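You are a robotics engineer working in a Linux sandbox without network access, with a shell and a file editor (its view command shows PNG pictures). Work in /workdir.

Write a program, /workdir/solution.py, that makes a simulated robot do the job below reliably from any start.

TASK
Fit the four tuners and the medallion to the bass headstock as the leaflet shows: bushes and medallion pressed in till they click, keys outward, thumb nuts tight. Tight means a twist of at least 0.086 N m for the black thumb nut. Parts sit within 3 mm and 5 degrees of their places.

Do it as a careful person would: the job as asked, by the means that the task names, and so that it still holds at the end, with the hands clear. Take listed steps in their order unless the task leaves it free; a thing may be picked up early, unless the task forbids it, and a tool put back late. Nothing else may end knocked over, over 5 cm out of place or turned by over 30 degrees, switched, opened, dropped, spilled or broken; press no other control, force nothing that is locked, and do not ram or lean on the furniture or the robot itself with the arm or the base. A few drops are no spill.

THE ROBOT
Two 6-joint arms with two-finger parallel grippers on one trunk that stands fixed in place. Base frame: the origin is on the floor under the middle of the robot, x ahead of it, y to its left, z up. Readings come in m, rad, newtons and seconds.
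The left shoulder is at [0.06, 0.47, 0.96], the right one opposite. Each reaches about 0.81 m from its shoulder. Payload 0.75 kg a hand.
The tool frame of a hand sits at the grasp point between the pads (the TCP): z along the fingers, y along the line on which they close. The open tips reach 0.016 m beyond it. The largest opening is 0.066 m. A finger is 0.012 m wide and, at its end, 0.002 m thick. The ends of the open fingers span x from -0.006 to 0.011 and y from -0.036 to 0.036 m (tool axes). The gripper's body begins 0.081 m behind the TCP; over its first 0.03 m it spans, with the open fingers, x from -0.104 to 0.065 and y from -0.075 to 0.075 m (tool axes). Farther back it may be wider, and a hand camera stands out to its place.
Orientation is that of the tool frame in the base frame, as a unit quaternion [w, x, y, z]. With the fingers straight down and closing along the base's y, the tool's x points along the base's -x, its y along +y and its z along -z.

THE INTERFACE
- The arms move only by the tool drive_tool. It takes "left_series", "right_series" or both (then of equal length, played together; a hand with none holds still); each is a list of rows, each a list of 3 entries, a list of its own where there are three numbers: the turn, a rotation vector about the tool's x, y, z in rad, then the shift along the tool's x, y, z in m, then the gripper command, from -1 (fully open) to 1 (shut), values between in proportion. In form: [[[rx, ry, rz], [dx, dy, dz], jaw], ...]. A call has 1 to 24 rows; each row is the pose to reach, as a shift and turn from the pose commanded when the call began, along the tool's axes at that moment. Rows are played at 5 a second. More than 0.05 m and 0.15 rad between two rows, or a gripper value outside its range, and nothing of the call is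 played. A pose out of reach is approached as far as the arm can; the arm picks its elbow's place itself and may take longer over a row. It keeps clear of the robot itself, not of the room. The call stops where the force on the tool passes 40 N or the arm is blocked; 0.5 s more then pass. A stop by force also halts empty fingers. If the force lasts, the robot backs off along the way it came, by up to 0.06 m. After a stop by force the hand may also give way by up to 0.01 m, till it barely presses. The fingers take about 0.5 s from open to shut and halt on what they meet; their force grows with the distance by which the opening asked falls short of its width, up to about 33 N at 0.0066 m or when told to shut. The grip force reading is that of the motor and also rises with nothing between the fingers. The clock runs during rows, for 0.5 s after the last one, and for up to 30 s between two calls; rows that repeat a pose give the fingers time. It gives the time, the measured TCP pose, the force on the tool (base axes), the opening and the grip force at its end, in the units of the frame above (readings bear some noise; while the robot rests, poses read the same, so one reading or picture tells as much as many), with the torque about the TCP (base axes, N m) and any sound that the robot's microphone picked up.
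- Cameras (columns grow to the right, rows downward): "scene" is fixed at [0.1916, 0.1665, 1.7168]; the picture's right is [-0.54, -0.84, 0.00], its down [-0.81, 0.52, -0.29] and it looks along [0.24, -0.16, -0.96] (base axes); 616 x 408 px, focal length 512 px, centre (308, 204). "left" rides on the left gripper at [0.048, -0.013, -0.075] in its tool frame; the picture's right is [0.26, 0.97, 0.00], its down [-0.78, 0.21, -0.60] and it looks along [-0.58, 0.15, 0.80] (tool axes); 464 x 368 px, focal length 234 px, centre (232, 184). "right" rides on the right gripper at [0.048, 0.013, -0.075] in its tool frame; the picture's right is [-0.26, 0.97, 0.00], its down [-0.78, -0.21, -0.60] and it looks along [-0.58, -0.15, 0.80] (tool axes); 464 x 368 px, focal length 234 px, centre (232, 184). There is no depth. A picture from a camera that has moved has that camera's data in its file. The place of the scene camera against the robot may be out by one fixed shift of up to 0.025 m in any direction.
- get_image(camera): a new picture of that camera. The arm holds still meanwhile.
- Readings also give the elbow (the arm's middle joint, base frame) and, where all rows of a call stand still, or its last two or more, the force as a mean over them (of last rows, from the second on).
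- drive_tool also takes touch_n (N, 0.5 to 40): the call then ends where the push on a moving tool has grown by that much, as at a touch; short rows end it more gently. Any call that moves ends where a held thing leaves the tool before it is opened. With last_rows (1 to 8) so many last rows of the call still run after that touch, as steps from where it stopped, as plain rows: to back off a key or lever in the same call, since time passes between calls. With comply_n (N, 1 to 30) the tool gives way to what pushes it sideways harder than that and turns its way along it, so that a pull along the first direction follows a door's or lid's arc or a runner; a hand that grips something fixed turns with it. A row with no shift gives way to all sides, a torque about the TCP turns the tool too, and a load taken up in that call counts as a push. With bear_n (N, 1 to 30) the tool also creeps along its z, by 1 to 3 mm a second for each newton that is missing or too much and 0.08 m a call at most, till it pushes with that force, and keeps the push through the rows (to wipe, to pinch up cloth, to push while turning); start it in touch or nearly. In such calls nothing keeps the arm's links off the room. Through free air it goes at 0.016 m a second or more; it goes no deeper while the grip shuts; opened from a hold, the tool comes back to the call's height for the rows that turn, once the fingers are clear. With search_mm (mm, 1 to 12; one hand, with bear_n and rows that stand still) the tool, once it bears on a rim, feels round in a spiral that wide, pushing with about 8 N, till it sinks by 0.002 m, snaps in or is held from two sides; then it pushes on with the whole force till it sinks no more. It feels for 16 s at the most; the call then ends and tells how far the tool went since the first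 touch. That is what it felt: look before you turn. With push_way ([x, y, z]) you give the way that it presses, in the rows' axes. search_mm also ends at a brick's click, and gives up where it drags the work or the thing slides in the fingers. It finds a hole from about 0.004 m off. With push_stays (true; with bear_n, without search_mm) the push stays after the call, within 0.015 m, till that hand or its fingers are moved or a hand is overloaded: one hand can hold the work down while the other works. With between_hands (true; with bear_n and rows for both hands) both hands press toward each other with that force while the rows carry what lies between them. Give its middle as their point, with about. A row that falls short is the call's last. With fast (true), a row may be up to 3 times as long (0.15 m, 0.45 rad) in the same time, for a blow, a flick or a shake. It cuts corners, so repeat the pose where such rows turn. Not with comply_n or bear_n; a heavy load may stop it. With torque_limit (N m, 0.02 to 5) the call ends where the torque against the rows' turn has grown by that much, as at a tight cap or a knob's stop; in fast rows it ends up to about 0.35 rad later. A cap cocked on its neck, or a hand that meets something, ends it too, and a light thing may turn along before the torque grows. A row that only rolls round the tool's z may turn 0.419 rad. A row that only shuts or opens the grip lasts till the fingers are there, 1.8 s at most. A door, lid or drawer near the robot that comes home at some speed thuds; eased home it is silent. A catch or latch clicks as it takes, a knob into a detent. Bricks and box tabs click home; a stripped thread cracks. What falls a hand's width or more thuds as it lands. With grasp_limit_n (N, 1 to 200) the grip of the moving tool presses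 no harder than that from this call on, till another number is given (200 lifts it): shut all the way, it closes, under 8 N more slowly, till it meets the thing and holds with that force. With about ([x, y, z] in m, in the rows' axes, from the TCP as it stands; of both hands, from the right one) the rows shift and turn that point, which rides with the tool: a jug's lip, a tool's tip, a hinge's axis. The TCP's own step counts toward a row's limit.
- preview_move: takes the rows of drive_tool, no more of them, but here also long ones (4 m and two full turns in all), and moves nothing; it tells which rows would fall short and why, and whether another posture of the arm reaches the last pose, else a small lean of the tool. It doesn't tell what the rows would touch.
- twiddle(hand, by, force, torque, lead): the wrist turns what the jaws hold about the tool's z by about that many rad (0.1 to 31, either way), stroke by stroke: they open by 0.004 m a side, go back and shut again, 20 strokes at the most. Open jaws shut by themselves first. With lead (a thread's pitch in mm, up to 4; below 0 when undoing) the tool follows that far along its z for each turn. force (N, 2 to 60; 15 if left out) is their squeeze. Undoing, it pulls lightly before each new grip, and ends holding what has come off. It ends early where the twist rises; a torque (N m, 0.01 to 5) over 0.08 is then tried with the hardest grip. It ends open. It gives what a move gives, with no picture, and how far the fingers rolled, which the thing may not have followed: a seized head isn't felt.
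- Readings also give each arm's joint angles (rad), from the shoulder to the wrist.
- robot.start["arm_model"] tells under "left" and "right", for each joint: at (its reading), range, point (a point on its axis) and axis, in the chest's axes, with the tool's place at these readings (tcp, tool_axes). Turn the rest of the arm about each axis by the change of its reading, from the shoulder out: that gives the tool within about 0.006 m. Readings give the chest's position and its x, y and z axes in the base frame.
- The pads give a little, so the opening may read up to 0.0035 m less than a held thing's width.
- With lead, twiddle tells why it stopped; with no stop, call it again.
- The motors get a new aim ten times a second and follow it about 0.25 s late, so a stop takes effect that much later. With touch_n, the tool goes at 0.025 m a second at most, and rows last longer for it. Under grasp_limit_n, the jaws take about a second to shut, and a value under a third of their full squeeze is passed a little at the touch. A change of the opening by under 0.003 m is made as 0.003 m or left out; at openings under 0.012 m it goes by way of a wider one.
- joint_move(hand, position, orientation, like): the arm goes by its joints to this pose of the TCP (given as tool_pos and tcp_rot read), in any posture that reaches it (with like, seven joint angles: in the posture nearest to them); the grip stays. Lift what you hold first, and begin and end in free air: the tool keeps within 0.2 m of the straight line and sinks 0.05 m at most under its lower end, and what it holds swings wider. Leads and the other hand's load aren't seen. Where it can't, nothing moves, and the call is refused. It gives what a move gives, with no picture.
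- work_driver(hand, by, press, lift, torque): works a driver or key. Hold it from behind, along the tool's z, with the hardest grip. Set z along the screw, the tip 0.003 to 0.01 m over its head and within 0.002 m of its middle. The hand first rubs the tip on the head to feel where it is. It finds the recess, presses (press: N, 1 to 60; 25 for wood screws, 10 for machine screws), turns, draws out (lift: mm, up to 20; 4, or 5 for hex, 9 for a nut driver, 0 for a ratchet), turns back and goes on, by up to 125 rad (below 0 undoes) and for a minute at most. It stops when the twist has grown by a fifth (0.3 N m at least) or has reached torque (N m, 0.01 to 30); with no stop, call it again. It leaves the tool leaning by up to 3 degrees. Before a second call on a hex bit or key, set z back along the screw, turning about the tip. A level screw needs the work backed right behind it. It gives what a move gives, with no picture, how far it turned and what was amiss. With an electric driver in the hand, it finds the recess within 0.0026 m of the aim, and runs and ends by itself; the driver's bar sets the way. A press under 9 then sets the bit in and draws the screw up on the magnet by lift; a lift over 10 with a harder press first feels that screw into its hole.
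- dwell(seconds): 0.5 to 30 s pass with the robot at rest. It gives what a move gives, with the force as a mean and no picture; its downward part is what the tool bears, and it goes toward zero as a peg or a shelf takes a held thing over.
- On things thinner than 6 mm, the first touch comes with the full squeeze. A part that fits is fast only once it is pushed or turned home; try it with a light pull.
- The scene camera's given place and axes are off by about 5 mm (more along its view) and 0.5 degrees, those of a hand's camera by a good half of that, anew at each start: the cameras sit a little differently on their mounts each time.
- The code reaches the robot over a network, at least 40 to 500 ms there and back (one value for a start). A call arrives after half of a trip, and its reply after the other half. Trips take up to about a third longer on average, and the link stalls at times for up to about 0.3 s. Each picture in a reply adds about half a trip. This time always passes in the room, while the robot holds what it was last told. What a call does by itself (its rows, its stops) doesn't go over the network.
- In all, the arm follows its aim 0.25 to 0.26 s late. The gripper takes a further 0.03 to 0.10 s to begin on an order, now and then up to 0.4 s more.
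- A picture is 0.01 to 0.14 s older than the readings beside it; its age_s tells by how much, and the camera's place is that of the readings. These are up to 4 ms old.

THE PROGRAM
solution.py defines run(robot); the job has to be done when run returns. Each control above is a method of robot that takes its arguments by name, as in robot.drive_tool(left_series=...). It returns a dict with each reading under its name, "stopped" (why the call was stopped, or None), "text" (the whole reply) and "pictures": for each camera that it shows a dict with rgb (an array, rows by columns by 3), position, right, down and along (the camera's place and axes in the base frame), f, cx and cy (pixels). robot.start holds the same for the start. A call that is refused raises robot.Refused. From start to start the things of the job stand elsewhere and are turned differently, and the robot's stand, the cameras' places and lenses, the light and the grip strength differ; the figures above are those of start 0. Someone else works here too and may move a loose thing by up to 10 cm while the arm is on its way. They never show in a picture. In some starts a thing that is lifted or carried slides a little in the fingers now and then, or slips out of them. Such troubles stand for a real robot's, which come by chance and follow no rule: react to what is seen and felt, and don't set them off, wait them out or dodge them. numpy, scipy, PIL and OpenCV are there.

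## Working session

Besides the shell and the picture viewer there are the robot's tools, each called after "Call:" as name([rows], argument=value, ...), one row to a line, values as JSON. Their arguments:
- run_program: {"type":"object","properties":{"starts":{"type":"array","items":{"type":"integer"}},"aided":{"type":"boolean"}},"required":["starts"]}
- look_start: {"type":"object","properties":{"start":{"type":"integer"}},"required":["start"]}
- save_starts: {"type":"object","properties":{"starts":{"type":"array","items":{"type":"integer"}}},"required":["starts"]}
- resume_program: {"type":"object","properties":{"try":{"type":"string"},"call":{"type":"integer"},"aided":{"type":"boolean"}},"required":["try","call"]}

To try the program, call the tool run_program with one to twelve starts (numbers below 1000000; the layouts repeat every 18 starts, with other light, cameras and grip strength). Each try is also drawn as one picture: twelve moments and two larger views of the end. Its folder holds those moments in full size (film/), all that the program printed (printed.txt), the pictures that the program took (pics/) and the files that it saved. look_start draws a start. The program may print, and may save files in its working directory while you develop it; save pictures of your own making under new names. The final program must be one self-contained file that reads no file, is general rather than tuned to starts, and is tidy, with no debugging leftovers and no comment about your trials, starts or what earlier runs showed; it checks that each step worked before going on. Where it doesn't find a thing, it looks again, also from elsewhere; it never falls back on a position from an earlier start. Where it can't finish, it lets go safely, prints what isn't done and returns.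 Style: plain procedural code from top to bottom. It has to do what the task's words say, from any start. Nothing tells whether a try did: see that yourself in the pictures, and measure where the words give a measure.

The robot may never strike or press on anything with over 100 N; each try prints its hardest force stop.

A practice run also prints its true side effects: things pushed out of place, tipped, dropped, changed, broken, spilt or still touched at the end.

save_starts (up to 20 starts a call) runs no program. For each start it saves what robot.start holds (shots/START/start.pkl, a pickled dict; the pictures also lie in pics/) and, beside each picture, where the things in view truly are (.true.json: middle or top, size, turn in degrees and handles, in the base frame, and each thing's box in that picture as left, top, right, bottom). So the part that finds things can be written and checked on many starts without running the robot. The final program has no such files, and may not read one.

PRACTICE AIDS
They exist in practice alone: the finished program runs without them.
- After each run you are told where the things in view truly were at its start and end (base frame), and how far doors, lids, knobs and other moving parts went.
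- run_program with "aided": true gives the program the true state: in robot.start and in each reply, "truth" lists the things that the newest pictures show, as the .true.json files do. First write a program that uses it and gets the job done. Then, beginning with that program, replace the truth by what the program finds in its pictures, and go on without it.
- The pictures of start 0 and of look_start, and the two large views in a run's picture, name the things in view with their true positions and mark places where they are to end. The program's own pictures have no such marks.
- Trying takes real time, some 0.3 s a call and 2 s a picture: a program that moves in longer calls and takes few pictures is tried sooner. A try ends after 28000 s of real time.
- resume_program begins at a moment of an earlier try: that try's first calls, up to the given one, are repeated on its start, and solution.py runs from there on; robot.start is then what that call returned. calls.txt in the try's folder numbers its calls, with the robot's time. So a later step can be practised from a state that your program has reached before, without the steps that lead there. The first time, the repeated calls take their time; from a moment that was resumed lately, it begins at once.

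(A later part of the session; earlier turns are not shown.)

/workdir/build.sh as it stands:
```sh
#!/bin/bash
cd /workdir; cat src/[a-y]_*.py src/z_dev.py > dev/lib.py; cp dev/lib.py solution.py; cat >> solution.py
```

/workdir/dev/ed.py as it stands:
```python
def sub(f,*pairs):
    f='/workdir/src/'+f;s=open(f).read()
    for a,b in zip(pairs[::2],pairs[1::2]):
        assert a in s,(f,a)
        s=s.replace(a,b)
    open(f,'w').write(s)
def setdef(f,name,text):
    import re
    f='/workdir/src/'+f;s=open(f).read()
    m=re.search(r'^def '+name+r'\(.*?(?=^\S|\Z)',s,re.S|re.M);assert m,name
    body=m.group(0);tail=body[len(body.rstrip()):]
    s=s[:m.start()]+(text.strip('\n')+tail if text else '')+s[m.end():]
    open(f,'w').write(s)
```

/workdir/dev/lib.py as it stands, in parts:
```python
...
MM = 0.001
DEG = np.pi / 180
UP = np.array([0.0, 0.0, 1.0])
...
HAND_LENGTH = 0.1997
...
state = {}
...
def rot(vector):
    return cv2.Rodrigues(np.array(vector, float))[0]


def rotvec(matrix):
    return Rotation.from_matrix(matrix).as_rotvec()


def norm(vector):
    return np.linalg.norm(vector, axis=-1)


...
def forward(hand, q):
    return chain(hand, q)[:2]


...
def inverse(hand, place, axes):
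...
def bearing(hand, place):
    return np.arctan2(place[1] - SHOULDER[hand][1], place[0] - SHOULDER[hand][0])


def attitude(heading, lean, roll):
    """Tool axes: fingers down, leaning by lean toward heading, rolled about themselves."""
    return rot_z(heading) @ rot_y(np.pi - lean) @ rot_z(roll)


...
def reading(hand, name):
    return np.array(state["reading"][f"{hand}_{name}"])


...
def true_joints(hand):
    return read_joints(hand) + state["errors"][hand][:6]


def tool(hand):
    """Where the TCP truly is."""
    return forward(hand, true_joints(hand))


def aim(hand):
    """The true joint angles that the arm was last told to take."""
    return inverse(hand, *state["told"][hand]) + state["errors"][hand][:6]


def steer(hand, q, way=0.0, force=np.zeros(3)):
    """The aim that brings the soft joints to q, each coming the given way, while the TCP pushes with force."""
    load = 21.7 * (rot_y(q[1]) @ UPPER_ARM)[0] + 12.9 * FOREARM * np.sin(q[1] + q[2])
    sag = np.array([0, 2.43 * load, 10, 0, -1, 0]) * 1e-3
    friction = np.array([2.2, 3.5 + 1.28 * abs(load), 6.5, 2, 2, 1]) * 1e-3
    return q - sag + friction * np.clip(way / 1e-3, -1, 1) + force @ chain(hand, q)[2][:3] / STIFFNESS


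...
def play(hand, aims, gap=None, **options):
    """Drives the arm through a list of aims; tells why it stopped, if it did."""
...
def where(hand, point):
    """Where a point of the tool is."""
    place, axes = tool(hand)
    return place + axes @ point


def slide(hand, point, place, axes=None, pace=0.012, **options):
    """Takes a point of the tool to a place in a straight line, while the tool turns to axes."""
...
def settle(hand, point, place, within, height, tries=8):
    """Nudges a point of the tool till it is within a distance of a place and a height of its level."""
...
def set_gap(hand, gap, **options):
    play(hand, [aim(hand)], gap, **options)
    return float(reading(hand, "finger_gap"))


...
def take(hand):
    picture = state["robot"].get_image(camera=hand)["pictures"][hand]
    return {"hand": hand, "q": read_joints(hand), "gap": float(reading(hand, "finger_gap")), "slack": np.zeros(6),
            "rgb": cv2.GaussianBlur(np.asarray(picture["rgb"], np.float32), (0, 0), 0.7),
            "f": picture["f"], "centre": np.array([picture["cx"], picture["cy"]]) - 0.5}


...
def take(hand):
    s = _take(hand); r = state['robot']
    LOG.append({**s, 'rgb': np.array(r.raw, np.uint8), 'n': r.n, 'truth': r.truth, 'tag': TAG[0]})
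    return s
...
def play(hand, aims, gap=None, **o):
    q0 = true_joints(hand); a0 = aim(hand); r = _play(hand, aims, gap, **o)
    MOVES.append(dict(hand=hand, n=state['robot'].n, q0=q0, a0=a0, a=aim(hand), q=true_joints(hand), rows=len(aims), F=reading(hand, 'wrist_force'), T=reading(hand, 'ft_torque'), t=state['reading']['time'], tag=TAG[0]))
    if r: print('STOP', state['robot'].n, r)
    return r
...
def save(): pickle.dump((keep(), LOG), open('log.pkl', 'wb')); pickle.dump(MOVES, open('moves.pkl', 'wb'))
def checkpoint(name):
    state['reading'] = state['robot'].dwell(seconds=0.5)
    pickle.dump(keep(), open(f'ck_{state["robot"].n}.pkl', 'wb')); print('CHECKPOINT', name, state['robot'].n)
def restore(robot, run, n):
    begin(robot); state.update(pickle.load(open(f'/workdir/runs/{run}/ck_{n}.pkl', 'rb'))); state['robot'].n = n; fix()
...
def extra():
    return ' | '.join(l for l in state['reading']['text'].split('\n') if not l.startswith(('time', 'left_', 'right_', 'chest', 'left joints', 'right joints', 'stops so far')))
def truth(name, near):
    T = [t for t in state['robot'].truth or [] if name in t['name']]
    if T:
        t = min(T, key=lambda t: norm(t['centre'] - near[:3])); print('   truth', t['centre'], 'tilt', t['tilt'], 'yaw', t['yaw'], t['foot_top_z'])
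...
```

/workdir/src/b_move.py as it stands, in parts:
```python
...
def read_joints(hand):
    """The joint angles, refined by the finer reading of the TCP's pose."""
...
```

Call:
resume_program(try="025_start2", call=450, aided=true)

```text
start 2: the program ran to its end; ended at 897 s after 14 calls; force stops 0; side effects: bt nut0 is still touched; picture: runs/026_start2/film.png
truly, at the start (base frame, m): tuner plate middle [0.46, 0.117, 0.746], turned -120.0 degrees; geared string post middle [0.441, -0.069, 0.769], turned -90.0 degrees; tuner plate middle [0.453, 0.282, 0.746], turned -59.0 degrees; geared string post middle [0.441, -0.123, 0.769], turned -90.0 degrees; tuner plate middle [0.574, 0.203, 0.746], turned -89.0 degrees; geared string post middle [0.441, -0.177, 0.769], turned -90.0 degrees; tuner plate middle [0.614, 0.334, 0.746], turned -62.0 degrees; geared string post middle [0.441, -0.231, 0.769], turned -90.0 degrees; brass bush middle [0.361, 0.18, 0.757], turned -90.0 degrees; black thumb nut middle [0.361, -0.07, 0.766], turned -90.0 degrees; brass bush middle [0.354, 0.115, 0.757], turned -93.0 degrees; black thumb nut middle [0.361, -0.12, 0.766], turned -90.0 degrees; brass bush middle [0.361, 0.08, 0.757], turned -90.0 degrees; black thumb nut middle [0.361, -0.17, 0.766], turned -90.0 degrees; brass bush middle [0.361, 0.03, 0.757], turned -90.0 degrees; black thumb nut middle [0.361, -0.22, 0.766], turned -90.0 degrees
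truly, at the end (base frame, m): tuner plate middle [0.578, 0.017, 0.79], turned 90.0 degrees; geared string post middle [0.441, -0.069, 0.769], turned -90.0 degrees; tuner plate middle [0.578, 0.088, 0.79], turned 90.0 degrees; tuner plate middle [0.488, 0.039, 0.79], turned -91.0 degrees; geared string post middle [0.441, -0.177, 0.769], turned -90.0 degrees; tuner plate middle [0.487, 0.108, 0.79], turned -87.0 degrees; geared string post middle [0.441, -0.231, 0.769], turned -90.0 degrees; brass bush middle [0.512, 0.108, 0.78], turned -90.0 degrees; black thumb nut middle [0.512, 0.085, 0.8], turned -74.0 degrees; brass bush middle [0.554, 0.088, 0.78], turned -85.0 degrees; black thumb nut middle [0.361, -0.12, 0.766], turned -90.0 degrees; brass bush middle [0.512, 0.038, 0.78], turned -81.0 degrees; black thumb nut middle [0.361, -0.17, 0.766], turned -90.0 degrees; brass bush middle [0.554, 0.018, 0.781], turned -74.0 degrees; black thumb nut middle [0.361, -0.22, 0.766], turned -90.0 degrees; round blue medallion middle [0.361, -0.02, 0.757], turned -90.0 degrees
454 at [0.5 0.1 4.4] F [-2.2 -0.4 -1.9] e [ 0 24 15 -1 -8  1] gap 0.0277 0.0  
[-0.7   1.06  0.63 -0.    1.39 -2.6 ]
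455 tw [ 1.5 -0.2  7.7] F [-4.9  0.3 -0.2] e [   0   32  -12   -2   12 3003] gap 0.0278 0.1  fingers rolled: 3.002 | strokes: 2
[-0.7   1.07  0.6  -0.    1.41  0.41] 738.2
   truth [0.512, 0.085, 0.801] tilt 0 yaw 118.0 [0.791, 0.81]
457 tw [-0.8  0.2 -2.2] F [7.8 0.3 0.2] e [  -8   26   32   24  -25 5651] gap 0.0168 9.6 the arm has no room for the strokes fingers rolled: 3.246 | strokes: 6 | stopped: the arm has no room for the strokes
[-0.71  1.06  0.65  0.02  1.38  3.05] 777.4
   truth [0.512, 0.085, 0.8] tilt 0 yaw -70.0 [0.791, 0.81]
459 tw [-2.3  0.2 -9. ] F [13.7  0.4  1.7] e [ -11   23   62   32  -50 5656] gap 0.0144 9.6 the arm has no room for the strokes fingers rolled: 0.052 | strokes: 3 | stopped: the arm has no room for the strokes
[-0.71  1.06  0.68  0.03  1.35  3.06] 801.3
   truth [0.512, 0.085, 0.8] tilt 0 yaw -71.0 [0.791, 0.81]
461 tw [ 0.  -1.4 -1.3] F [ 0.8  0.  -0.2] e [ -15   16   50   37  -41 5118] gap 0.0659 0.1  fingers rolled: 0.052 | strokes: 3
[-0.72  1.05  0.67  0.04  1.36  2.52] 870.4
   truth [0.512, 0.085, 0.8] tilt 0 yaw -73.0 [0.791, 0.81]
463 tw [-0.9  0.2 -2.8] F [8.  1.3 0.6] e [ -15   14   59   43  -47 5655] gap 0.0166 9.3 the arm has no room for the strokes fingers rolled: 0.052 | strokes: 3 | stopped: the arm has no room for the strokes
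[-0.72  1.05  0.68  0.04  1.36  3.06] 896.7
   truth [0.512, 0.085, 0.8] tilt 0 yaw -74.0 [0.791, 0.81]
```

```bash
cd /workdir/dev; cat > x.py <<'E'
def roll_to(h,q0,pt,roll,step,**o):
    P,A=forward(h,q0);u=pt+UP*HAND_LENGTH;u/=norm(u);c=P+A@pt;r0=aim(h)[5];n=int(abs(roll-r0)/step)+1;Q=[]
    for r in np.linspace(r0,roll,n+1)[1:]:
        B=A@rot(u*(r-q0[5]));Q.append(steer(h,inverse(h,c-B@pt,B)))
    return play(h,Q,**o)
def run(robot):
    restore(robot,'025_start2',450);H=state['head'];h='left';stud=state['stud']
    def tq(t): print(state['robot'].n,t,'%.0f'%state['reading']['time'],((where(h,pt)-stud)*1e3).round(1),'q5 %.2f'%true_joints(h)[5],'e5 %.0f'%((true_joints(h)-aim(h))[5]*1e3),'T %.3f'%(reading(h,'ft_torque')@tool(h)[1][:,2]),reading(h,'finger_gap'),reading(h,'finger_force'),extra(),end='')
    try:
        set_gap(h,0.028);pt=np.array([2.5,0,13.])*MM
        g=stud+UP*0.008
        slide(h,pt,g,attitude(bearing(h,g),17*DEG,-2.8));settle(h,pt,g,0.7*MM,MM);q0=true_joints(h)
        for k in range(10):
            set_gap(h,0,grasp_limit_n=6)
            roll_to(h,q0,pt,2.8,0.135);tq('turn');take('right');truth('nut',stud)
            set_gap(h,0.028);roll_to(h,q0,pt,-2.8,0.135)
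            g=stud+UP*max(0.008-0.0007*(k+1),0.002);settle(h,pt,g,1*MM,1.5*MM);q0=true_joints(h)
        state['pt']=pt;checkpoint('down')
    finally: save()
E
../build.sh < x.py
```

```text
(no output)
```

Call:
resume_program(try="025_start2", call=450, aided=true)

```text
start 2: the program ran to its end; ended at 980 s after 85 calls; force stops 0; side effects: none; picture: runs/027_start2/film.png
truly, at the start (base frame, m): tuner plate middle [0.46, 0.117, 0.746], turned -120.0 degrees; geared string post middle [0.441, -0.069, 0.769], turned -90.0 degrees; tuner plate middle [0.453, 0.282, 0.746], turned -59.0 degrees; geared string post middle [0.441, -0.123, 0.769], turned -90.0 degrees; tuner plate middle [0.574, 0.203, 0.746], turned -89.0 degrees; geared string post middle [0.441, -0.177, 0.769], turned -90.0 degrees; tuner plate middle [0.614, 0.334, 0.746], turned -62.0 degrees; geared string post middle [0.441, -0.231, 0.769], turned -90.0 degrees; brass bush middle [0.361, 0.18, 0.757], turned -90.0 degrees; black thumb nut middle [0.361, -0.07, 0.766], turned -90.0 degrees; brass bush middle [0.354, 0.115, 0.757], turned -93.0 degrees; black thumb nut middle [0.361, -0.12, 0.766], turned -90.0 degrees; brass bush middle [0.361, 0.08, 0.757], turned -90.0 degrees; black thumb nut middle [0.361, -0.17, 0.766], turned -90.0 degrees; brass bush middle [0.361, 0.03, 0.757], turned -90.0 degrees; black thumb nut middle [0.361, -0.22, 0.766], turned -90.0 degrees
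truly, at the end (base frame, m): tuner plate middle [0.578, 0.017, 0.79], turned 90.0 degrees; geared string post middle [0.441, -0.069, 0.769], turned -90.0 degrees; tuner plate middle [0.578, 0.088, 0.79], turned 90.0 degrees; tuner plate middle [0.488, 0.038, 0.79], turned -89.0 degrees; geared string post middle [0.441, -0.177, 0.769], turned -90.0 degrees; tuner plate middle [0.488, 0.108, 0.79], turned -89.0 degrees; geared string post middle [0.441, -0.231, 0.769], turned -90.0 degrees; brass bush middle [0.512, 0.108, 0.78], turned -90.0 degrees; black thumb nut middle [0.512, 0.085, 0.796], turned 168.0 degrees; brass bush middle [0.554, 0.088, 0.78], turned -85.0 degrees; black thumb nut middle [0.361, -0.12, 0.766], turned -90.0 degrees; brass bush middle [0.512, 0.038, 0.78], turned -81.0 degrees; black thumb nut middle [0.361, -0.17, 0.766], turned -90.0 degrees; brass bush middle [0.554, 0.018, 0.781], turned -74.0 degrees; black thumb nut middle [0.361, -0.22, 0.766], turned -90.0 degrees; round blue medallion middle [0.361, -0.02, 0.757], turned -90.0 degrees
456 turn 739 [0.1 0.4 9.9] q5 2.80 e5 -3 T -0.059 0.0171 6.6    truth [0.512, 0.085, 0.801] tilt 0 yaw -19.0 [0.791, 0.81]
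466 turn 768 [-0.1  0.2  7.5] q5 2.81 e5 -1 T 0.048 0.0174 4.9    truth [0.512, 0.085, 0.8] tilt 0 yaw 18.0 [0.791, 0.81]
473 turn 792 [-0.5  0.6  7.9] q5 2.80 e5 -2 T -0.077 0.0173 6.5    truth [0.512, 0.085, 0.799] tilt 0 yaw 54.0 [0.79, 0.809]
481 turn 817 [-0.5  0.3  7.5] q5 2.80 e5 -6 T -0.069 0.0173 6.6    truth [0.512, 0.085, 0.799] tilt 0 yaw 91.0 [0.789, 0.808]
489 turn 843 [-0.4  0.1  4.4] q5 2.81 e5 2 T -0.068 0.0176 5.4    truth [0.512, 0.085, 0.798] tilt 0 yaw 127.0 [0.788, 0.807]
497 turn 869 [-0.4  0.5  5.2] q5 2.80 e5 -9 T -0.094 0.0174 6.4    truth [0.512, 0.085, 0.797] tilt 0 yaw 163.0 [0.788, 0.807]
504 turn 892 [-0.5  0.6  6. ] q5 2.80 e5 -3 T -0.101 0.0173 5.1    truth [0.512, 0.085, 0.797] tilt 0 yaw -161.0 [0.787, 0.806]
STOP 512 stopped in row 23 (left hand): the held thing left the tool; the commanded pose is now the measured one
512 turn 914 [-9.8 11.6 -5.9] q5 0.19 e5 -2 T 0.006 0.0 4.7    truth [0.512, 0.085, 0.796] tilt 0 yaw 168.0 [0.787, 0.806]
519 turn 936 [1.2 0.1 5.3] q5 2.79 e5 -12 T -0.100 0.0178 5.1    truth [0.512, 0.085, 0.796] tilt 0 yaw 168.0 [0.787, 0.806]
528 turn 964 [0.9 0.1 3.7] q5 2.80 e5 -6 T -0.088 0.0182 3.4    truth [0.512, 0.085, 0.796] tilt 0 yaw 168.0 [0.787, 0.806]
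CHECKPOINT down 535
```

```bash
cd /workdir/dev; cp x.py x_nut1.py; cat > x.py <<'E'
def run(robot):
    restore(robot,'027_start2',535);H=state['head'];h='left';stud=state['stud'];pt=state['pt']
    def tq(t): print(t,((where(h,pt)-stud)*1e3).round(1),'q5 %.3f'%true_joints(h)[5],'e5 %.0f'%((true_joints(h)-aim(h))[5]*1e3),'T %.3f'%(reading(h,'ft_torque')@tool(h)[1][:,2]),reading(h,'finger_gap'),state['reading'].get('heard',''),end='')
    try:
        q0=true_joints(h);E=np.eye(6)[5]
        for d in(30,60,30,0):
            play(h,[steer(h,q0+E*d*1e-3)]*2);tq('free');print()
        set_gap(h,0,grasp_limit_n=200)
        for d in(0,10,20,20,30,30,45,45,60,60,80,80,100,130,160):
            q=q0.copy();q[5]=true_joints(h)[5]+d*1e-3
            play(h,[steer(h,q)]*2);tq(d);take('right');print(' yaw',[t['yaw'] for t in state['robot'].truth if 'nut' in t['name'] and t['centre'][0]>0.5])
    finally: save()
E
../build.sh < x.py
```

```text
(no output)
```

Call:
resume_program(try="027_start2", call=535, aided=true)

```text
start 2: the program ran to its end; ended at 1012 s after 35 calls; force stops 0; side effects: bt nut0 is still touched; picture: runs/028_start2/film.png
truly, at the start (base frame, m): tuner plate middle [0.46, 0.117, 0.746], turned -120.0 degrees; geared string post middle [0.441, -0.069, 0.769], turned -90.0 degrees; tuner plate middle [0.453, 0.282, 0.746], turned -59.0 degrees; geared string post middle [0.441, -0.123, 0.769], turned -90.0 degrees; tuner plate middle [0.574, 0.203, 0.746], turned -89.0 degrees; geared string post middle [0.441, -0.177, 0.769], turned -90.0 degrees; tuner plate middle [0.614, 0.334, 0.746], turned -62.0 degrees; geared string post middle [0.441, -0.231, 0.769], turned -90.0 degrees; brass bush middle [0.361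, 0.18, 0.757], turned -90.0 degrees; black thumb nut middle [0.361, -0.07, 0.766], turned -90.0 degrees; brass bush middle [0.354, 0.115, 0.757], turned -93.0 degrees; black thumb nut middle [0.361, -0.12, 0.766], turned -90.0 degrees; brass bush middle [0.361, 0.08, 0.757], turned -90.0 degrees; black thumb nut middle [0.361, -0.17, 0.766], turned -90.0 degrees; brass bush middle [0.361, 0.03, 0.757], turned -90.0 degrees; black thumb nut middle [0.361, -0.22, 0.766], turned -90.0 degrees
truly, at the end (base frame, m): tuner plate middle [0.578, 0.017, 0.79], turned 90.0 degrees; geared string post middle [0.441, -0.069, 0.769], turned -90.0 degrees; tuner plate middle [0.578, 0.088, 0.79], turned 90.0 degrees; tuner plate middle [0.488, 0.038, 0.79], turned -89.0 degrees; geared string post middle [0.441, -0.177, 0.769], turned -90.0 degrees; tuner plate middle [0.488, 0.108, 0.79], turned -89.0 degrees; geared string post middle [0.441, -0.231, 0.769], turned -90.0 degrees; brass bush middle [0.512, 0.108, 0.78], turned -90.0 degrees; black thumb nut middle [0.512, 0.085, 0.796], turned 162.0 degrees; brass bush middle [0.554, 0.088, 0.78], turned -85.0 degrees; black thumb nut middle [0.361, -0.12, 0.766], turned -90.0 degrees; brass bush middle [0.512, 0.038, 0.78], turned -81.0 degrees; black thumb nut middle [0.361, -0.17, 0.766], turned -90.0 degrees; brass bush middle [0.554, 0.018, 0.781], turned -74.0 degrees; black thumb nut middle [0.361, -0.22, 0.766], turned -90.0 degrees; round blue medallion middle [0.361, -0.02, 0.757], turned -90.0 degrees
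free [-0.  -0.6  1.8] q5 -2.771 e5 1 T 0.003 0.0278 
free [ 0.5 -0.2  1.9] q5 -2.742 e5 -1 T 0.059 0.0278 
free [ 0.4 -0.5  2.1] q5 -2.764 e5 8 T 0.067 0.0278 
free [ 0.2 -0.6  2.1] q5 -2.790 e5 12 T 0.011 0.0278 
0 [ 0.3 -0.4  2.2] q5 -2.799 e5 -0 T -0.041 0.0166  yaw [168.0]
10 [ 0.3 -0.4  2.2] q5 -2.799 e5 -10 T -0.067 0.0166  yaw [168.0]
20 [ 0.3 -0.4  2.2] q5 -2.795 e5 -17 T -0.067 0.0166  yaw [168.0]
20 [ 0.3 -0.3  2.3] q5 -2.794 e5 -18 T -0.140 0.0166  yaw [168.0]
30 [ 0.2 -0.3  2.2] q5 -2.793 e5 -29 T -0.231 0.0166  yaw [168.0]
30 [ 0.4 -0.3  2.2] q5 -2.790 e5 -27 T -0.219 0.0166  yaw [167.0]
45 [ 0.5 -0.3  2.1] q5 -2.775 e5 -29 T -0.252 0.0166  yaw [167.0]
45 [ 0.3 -0.3  2.2] q5 -2.755 e5 -26 T -0.255 0.0166  yaw [166.0]
60 [ 0.3 -0.3  2.2] q5 -2.728 e5 -33 T -0.325 0.0168  yaw [165.0]
60 [ 0.3 -0.4  2.3] q5 -2.704 e5 -36 T -0.295 0.017  yaw [163.0]
80 [ 0.2 -0.   2.3] q5 -2.653 e5 -29 T -0.231 0.017  yaw [163.0]
80 [0.2 0.  2.3] q5 -2.607 e5 -34 T -0.266 0.0171  yaw [162.0]
100 [0.2 0.1 2.4] q5 -2.532 e5 -25 T -0.219 0.0173  yaw [162.0]
130 [0.2 0.2 2.4] q5 -2.426 e5 -23 T -0.242 0.0173  yaw [162.0]
160 [0.1 0.3 2.6] q5 -2.278 e5 -13 T -0.145 0.0173  yaw [162.0]
```

```bash
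cd /workdir/dev; python3 - <<'E'
from ed import *
setdef('b_move.py','stride','''
def stride(a, b, pace):
    """How many rows it takes from one pose to another."""
    distance, turn = norm(a[0] - b[0]), rotvec(a[1].T @ b[1])
    only_rolls = distance + norm(turn[:2]) < 1e-7
    return max(distance / pace, norm(turn) / (0.4 if only_rolls else 0.14))
''')
E
cat > ../src/i_nut.py <<'E'


# ---------------------------------------------------------------- the thumb nuts

PAD = np.array([3.3, 0, 13]) * MM
ROLL_LIMIT = 2.75
ROLL_STIFFNESS = 8.0
TWIST = 0.21


def stroke(hand, **options):
    """Rolls the hand to the end of its range about the line from the wrist to the pads."""
    q = true_joints(hand)
    centre, axes = where(hand, PAD), tool(hand)[1]
    line_of_roll = (PAD + UP * HAND_LENGTH) / norm(PAD + UP * HAND_LENGTH)
    angle = ROLL_LIMIT - read_joints(hand)[5]
    frames = [axes @ rot(line_of_roll * part) for part in np.linspace(0, angle, int(abs(angle) / 0.135) + 2)[1:]]
    return play(hand, [steer(hand, inverse(hand, centre - frame @ PAD, frame)) for frame in frames], **options)


def is_tight(hand):
    """Twists the gripped nut; tells whether it stands firm against that."""
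    set_gap(hand, 0, grasp_limit_n=200)
    q = true_joints(hand)
    firm = 0
    for _ in range(14):
        q[5] = true_joints(hand)[5] + TWIST / ROLL_STIFFNESS * (1.5 if firm == 0 else 1.15)
        play(hand, [steer(hand, q)] * 2)
        twist = (q[5] - true_joints(hand)[5]) * ROLL_STIFFNESS
        print('twist %.2f %.2f' % (twist, -reading(hand, 'ft_torque') @ tool(hand)[1][:, 2]), end='; ')
        if twist < 0.07:
            return False
        firm += twist > 0.8 * TWIST
        if firm == 2:
            return True
    return False
E
cat > x.py <<'E'
def run(robot):
    restore(robot,'025_start2',450);H=state['head'];h='left';stud=state['stud'];pt=PAD
    def tq(t): print(state['robot'].n,t,'%.0f'%state['reading']['time'],((where(h,pt)-stud)*1e3).round(1),'q5 %.2f'%true_joints(h)[5],reading(h,'finger_gap'),reading(h,'finger_force'),extra(),end='')
    try:
        set_gap(h,0.034);turned=0
        for k in range(14):
            g=stud+UP*max(0.007-turned*0.000127,0.001)
            if k: q=aim(h);q[5]=-ROLL_LIMIT;play(h,[q])
            slide(h,pt,g,attitude(bearing(h,g),17*DEG,-ROLL_LIMIT));settle(h,pt,g,0.8*MM,1.2*MM)
            set_gap(h,0,grasp_limit_n=14);r=true_joints(h)[5]
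            st=stroke(h,torque_limit=[0.04,0.04,0.06,0.06,0.08][min(k,4)]);turned+=true_joints(h)[5]-r;tq('turn');take('right');truth('nut',stud)
            if st and is_tight(h): break
            set_gap(h,0.034)
        set_gap(h,0.034);tq('end');take('right');truth('nut',stud)
        checkpoint('down')
    finally: save()
E
../build.sh < x.py
```

```text
(no output)
```

Call:
resume_program(try="025_start2", call=450, aided=true)

```text
start 2: the program crashed; ended at 744 s after 8 calls; force stops 0; side effects: none; picture: runs/029_start2/film.png
truly, at the start (base frame, m): tuner plate middle [0.46, 0.117, 0.746], turned -120.0 degrees; geared string post middle [0.441, -0.069, 0.769], turned -90.0 degrees; tuner plate middle [0.453, 0.282, 0.746], turned -59.0 degrees; geared string post middle [0.441, -0.123, 0.769], turned -90.0 degrees; tuner plate middle [0.574, 0.203, 0.746], turned -89.0 degrees; geared string post middle [0.441, -0.177, 0.769], turned -90.0 degrees; tuner plate middle [0.614, 0.334, 0.746], turned -62.0 degrees; geared string post middle [0.441, -0.231, 0.769], turned -90.0 degrees; brass bush middle [0.361, 0.18, 0.757], turned -90.0 degrees; black thumb nut middle [0.361, -0.07, 0.766], turned -90.0 degrees; brass bush middle [0.354, 0.115, 0.757], turned -93.0 degrees; black thumb nut middle [0.361, -0.12, 0.766], turned -90.0 degrees; brass bush middle [0.361, 0.08, 0.757], turned -90.0 degrees; black thumb nut middle [0.361, -0.17, 0.766], turned -90.0 degrees; brass bush middle [0.361, 0.03, 0.757], turned -90.0 degrees; black thumb nut middle [0.361, -0.22, 0.766], turned -90.0 degrees
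truly, at the end (base frame, m): tuner plate middle [0.578, 0.017, 0.79], turned 90.0 degrees; geared string post middle [0.441, -0.069, 0.769], turned -90.0 degrees; tuner plate middle [0.578, 0.088, 0.79], turned 90.0 degrees; tuner plate middle [0.488, 0.038, 0.79], turned -89.0 degrees; geared string post middle [0.441, -0.177, 0.769], turned -90.0 degrees; tuner plate middle [0.488, 0.108, 0.79], turned -89.0 degrees; geared string post middle [0.441, -0.231, 0.769], turned -90.0 degrees; brass bush middle [0.512, 0.108, 0.78], turned -90.0 degrees; black thumb nut middle [0.512, 0.085, 0.801], turned -16.0 degrees; brass bush middle [0.554, 0.088, 0.78], turned -85.0 degrees; black thumb nut middle [0.361, -0.12, 0.766], turned -90.0 degrees; brass bush middle [0.512, 0.038, 0.78], turned -81.0 degrees; black thumb nut middle [0.361, -0.17, 0.766], turned -90.0 degrees; brass bush middle [0.554, 0.018, 0.781], turned -74.0 degrees; black thumb nut middle [0.361, -0.22, 0.766], turned -90.0 degrees; round blue medallion middle [0.361, -0.02, 0.757], turned -90.0 degrees
455 turn 742 [-0.1  0.   9.1] q5 2.76 0.017 13.2    truth [0.512, 0.085, 0.801] tilt 0 yaw -16.0 [0.791, 0.81]
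Traceback (most recent call last):
  File "solution.py", line 1040, in run
    if k: q=aim(h);q[5]=-ROLL_LIMIT;play(h,[q])
                                    ~~~~^^^^^^^
  File "solution.py", line 999, in play
    q0 = true_joints(hand); a0 = aim(hand); r = _play(hand, aims, gap, **o)
                                                ~~~~~^^^^^^^^^^^^^^^^^^^^^^
  File "solution.py", line 166, in play
    state["reading"] = state["robot"].drive_tool(**{f"{hand}_series": rows}, **options)
                       ~~~~~~~~~~~~~~~~~~~~~~~~~^^^^^^^^^^^^^^^^^^^^^^^^^^^^^^^^^^^^^^^
  File "solution.py", line 984, in call
    r = getattr(s.robot, name)(**k); s.n += 1
Refused: row 1 steps farther than a row can; nothing moved
```

```bash
cd /workdir && ls && cat build.sh && wc -l src/*.py && cat src/a_kin.py src/b_move.py
```

```text
build.sh
dev
pics
runs
shots
solution.py
src
start0
v
#!/bin/bash
cd /workdir; cat src/[a-y]_*.py src/z_dev.py > dev/lib.py; cp dev/lib.py solution.py; cat >> solution.py
   99 src/a_kin.py
  138 src/b_move.py
  200 src/c_see.py
  137 src/d_cal.py
  135 src/e_survey.py
  107 src/f_skill.py
  122 src/h_plate.py
   36 src/i_nut.py
   58 src/z_dev.py
 1032 total
"""Fits the bushes, tuner plates, thumb nuts, string posts and the medallion to the bass headstock."""
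import cv2
import numpy as np
from scipy.interpolate import CubicSpline
from scipy.spatial.transform import Rotation

MM = 0.001
DEG = np.pi / 180
UP = np.array([0.0, 0.0, 1.0])
HANDS = ("left", "right")

# ---------------------------------------------------------------- the arms

SHOULDER = {"left": np.array([0.06, 0.47, 0.96]), "right": np.array([0.06, -0.47, 0.96])}
SIDE = {"left": 1, "right": -1}
JOINT_SIGNS = {"left": np.array([-1, 1, 1, -1, 1, -1]), "right": np.ones(6)}
UPPER_ARM = np.array([0.0595, 0.0, 0.3])
FOREARM = 0.3
HAND_LENGTH = 0.1997
REACH = 0.592
EASY_REACH = 0.57
STIFFNESS = np.array([300, 230, 200, 60, 70, 20])
FULL_GAP = 0.066
FLIP = 165 * DEG

state = {}


def rot_y(angle):
    c, s = np.cos(angle), np.sin(angle)
    return np.array([[c, 0, s], [0, 1, 0], [-s, 0, c]])


def rot_z(angle):
    c, s = np.cos(angle), np.sin(angle)
    return np.array([[c, -s, 0], [s, c, 0], [0, 0, 1]])


def rot(vector):
    return cv2.Rodrigues(np.array(vector, float))[0]


def rotvec(matrix):
    return Rotation.from_matrix(matrix).as_rotvec()


def norm(vector):
    return np.linalg.norm(vector, axis=-1)


def wrap(angle):
    return (angle + np.pi) % (2 * np.pi) - np.pi


def chain(hand, q):
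    """The TCP's place and axes at the joint angles q, and its Jacobian."""
    frames = [rot_z(q[0])]
    for turn, angle in zip((rot_y, rot_y, rot_z, rot_y, rot_z), q[1:]):
        frames.append(frames[-1] @ turn(angle))
    elbow = SHOULDER[hand] + frames[1] @ UPPER_ARM
    wrist = elbow + frames[2][:, 2] * FOREARM
    place = wrist + frames[5][:, 2] * HAND_LENGTH
    axes = np.array([frame[:, k] for frame, k in zip(frames, (2, 1, 1, 2, 1, 2))])
    pivots = np.array([SHOULDER[hand], SHOULDER[hand], elbow, wrist, wrist, wrist])
    return place, frames[5], np.vstack([np.cross(axes, place - pivots).T, axes.T])


def forward(hand, q):
    return chain(hand, q)[:2]


def wrist_of(hand, place, axes):
    return place - axes[:, 2] * HAND_LENGTH - SHOULDER[hand]


def inverse(hand, place, axes):
    wrist = wrist_of(hand, place, axes)
    upper, crank = norm(UPPER_ARM), np.arctan2(UPPER_ARM[0], UPPER_ARM[2])
    bend = np.arccos(np.clip((wrist @ wrist - upper**2 - FOREARM**2) / (2 * upper * FOREARM), -1, 1))
    waist = np.arctan2(wrist[1], wrist[0])
    lift = (np.arctan2(norm(wrist[:2]), wrist[2]) - crank
            - np.arctan2(FOREARM * np.sin(bend), upper + FOREARM * np.cos(bend)))
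    m = (rot_z(waist) @ rot_y(lift + bend + crank)).T @ axes
    return np.array([waist, lift, bend + crank, np.arctan2(m[1, 2], m[0, 2]),
                     np.arccos(np.clip(m[2, 2], -1, 1)), np.arctan2(m[2, 1], -m[2, 0])])


def bearing(hand, place):
    return np.arctan2(place[1] - SHOULDER[hand][1], place[0] - SHOULDER[hand][0])


def attitude(heading, lean, roll):
    """Tool axes: fingers down, leaning by lean toward heading, rolled about themselves."""
    return rot_z(heading) @ rot_y(np.pi - lean) @ rot_z(roll)


def flipped(hand, place, lean):
    """The working attitude: leaning outward with the camera outermost, where it looks straight down."""
    return attitude(bearing(hand, place) - SIDE[hand] * 16 * DEG, lean, np.pi)


# ---------------------------------------------------------------- moving

def reading(hand, name):
    return np.array(state["reading"][f"{hand}_{name}"])


def read_joints(hand):
    """The joint angles, refined by the finer reading of the TCP's pose."""
    q = np.delete(reading(hand, "joint angles"), 2) * JOINT_SIGNS[hand]
    place, axes, jacobian = chain(hand, q)
    read_axes = Rotation.from_quat(np.roll(reading(hand, "tcp_rot"), -1)).as_matrix()
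    miss = np.r_[reading(hand, "tool_pos") - place, rotvec(read_axes @ axes.T)]
    weighted = jacobian.T * np.repeat([100, 1], 3)
    return q + np.linalg.solve(weighted @ jacobian + np.eye(6), weighted @ miss)


def true_joints(hand):
    return read_joints(hand) + state["errors"][hand][:6]


def tool(hand):
    """Where the TCP truly is."""
    return forward(hand, true_joints(hand))


def aim(hand):
    """The true joint angles that the arm was last told to take."""
    return inverse(hand, *state["told"][hand]) + state["errors"][hand][:6]


def steer(hand, q, way=0.0, force=np.zeros(3)):
    """The aim that brings the soft joints to q, each coming the given way, while the TCP pushes with force."""
    load = 21.7 * (rot_y(q[1]) @ UPPER_ARM)[0] + 12.9 * FOREARM * np.sin(q[1] + q[2])
    sag = np.array([0, 2.43 * load, 10, 0, -1, 0]) * 1e-3
    friction = np.array([2.2, 3.5 + 1.28 * abs(load), 6.5, 2, 2, 1]) * 1e-3
    return q - sag + friction * np.clip(way / 1e-3, -1, 1) + force @ chain(hand, q)[2][:3] / STIFFNESS


def reset_aim(hand):
    """Tells the arm to stay where it is, so that its aim is known again."""
    place, axes = state["told"][hand] = forward(hand, steer(hand, read_joints(hand)))
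    orientation = np.roll(Rotation.from_matrix(axes).as_quat(), 1)
    state["reading"] = state["robot"].joint_move(hand=hand, position=place.tolist(), orientation=orientation.tolist())


def stride(a, b, pace):
    """How many rows it takes from one pose to another."""
    distance, turn = norm(a[0] - b[0]), rotvec(a[1].T @ b[1])
    only_rolls = distance + norm(turn[:2]) < 1e-7
    return max(distance / pace, norm(turn) / (0.4 if only_rolls else 0.14))


def play(hand, aims, gap=None, **options):
    """Drives the arm through a list of aims; tells why it stopped, if it did."""
    if gap is not None:
        state["gap"][hand] = gap
    jaw = float(np.clip(1 - 2 * state["gap"][hand] / FULL_GAP, -1, 1))
    poses = []
    for a, b in zip([aim(hand)] + aims, aims):
        count = int(stride(forward(hand, a), forward(hand, b), 0.047)) + 1
        poses += [forward(hand, q - state["errors"][hand][:6]) for q in np.linspace(a, b, count + 1)[1:]]
    for first in range(0, len(poses), 24):
        (start, frame), batch = state["told"][hand], poses[first:first + 24]
        rows = [[rotvec(frame.T @ axes).tolist(), (frame.T @ (place - start)).tolist(), jaw] for place, axes in batch]
        state["reading"] = state["robot"].drive_tool(**{f"{hand}_series": rows}, **options)
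        state["told"][hand] = batch[-1]
        stopped = state["reading"]["stopped"]
        if stopped:
            reset_aim(hand)
            return stopped
    return None


def follow(hand, path, pace, force=np.zeros(3), **options):
    """Follows path, which gives true joint angles for 0 to 1, in rows no longer than pace, and rests at its end."""
    poses = [forward(hand, path(s)) for s in np.linspace(0, 1, 5)]
    count = int(4.2 * max(stride(a, b, pace) for a, b in zip(poses, poses[1:]))) + 1
    stations = [path(s) for s in np.linspace(0, 1, count + 1)]
    aims = [steer(hand, b, (b - a) * count, force) for a, b in zip(stations, stations[1:])]
    return play(hand, aims + [aims[-1], steer(hand, stations[-1], 0.0, force)], **options)


def swing(hand, place, axes, **options):
    """Goes to a pose by the joints, without dipping on the way."""
    start, goal = true_joints(hand), inverse(hand, place, axes)
    height = forward(hand, start)[0][2]

    def path(s):
        q = start + (goal - start) * s
        here, _, jacobian = chain(hand, q)
        q[1] += max(height + (place[2] - height) * s - here[2], 0) / jacobian[2, 1]
        return q

    return follow(hand, path, 0.044, **options)


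def where(hand, point):
    """Where a point of the tool is."""
    place, axes = tool(hand)
    return place + axes @ point


def slide(hand, point, place, axes=None, pace=0.012, **options):
    """Takes a point of the tool to a place in a straight line, while the tool turns to axes."""
    here, now = where(hand, point), tool(hand)[1]
    turn = np.zeros(3) if axes is None else rotvec(axes @ now.T)

    def path(s):
        frame = rot(turn * s) @ now
        return inverse(hand, here + (place - here) * s - frame @ point, frame)

    return follow(hand, path, pace, **options)


def nudge(hand, point, shift, turn=0.0, **options):
    """Shifts a point of the tool a little by the shoulder and the wrist alone, which step the finest."""
    q = true_joints(hand)
    _, axes, jacobian = chain(hand, q)
    moves = jacobian[:3] + np.cross(jacobian[3:].T, axes @ point).T
    change, used = np.zeros(6), [1, 3, 4, 5]
    change[used] = np.linalg.solve(np.vstack([moves, jacobian[5]])[:, used], np.r_[shift, turn])
    return follow(hand, lambda s: q + change * s, 0.004, **options)


def settle(hand, point, place, within, height, tries=8):
    """Nudges a point of the tool till it is within a distance of a place and a height of its level."""
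    for _ in range(tries):
        miss = place - where(hand, point)
        if norm(miss[:2]) < within and abs(miss[2]) < height:
            break
        nudge(hand, point, miss * [1, 1, 1.15])


def set_gap(hand, gap, **options):
    play(hand, [aim(hand)], gap, **options)
    return float(reading(hand, "finger_gap"))
```

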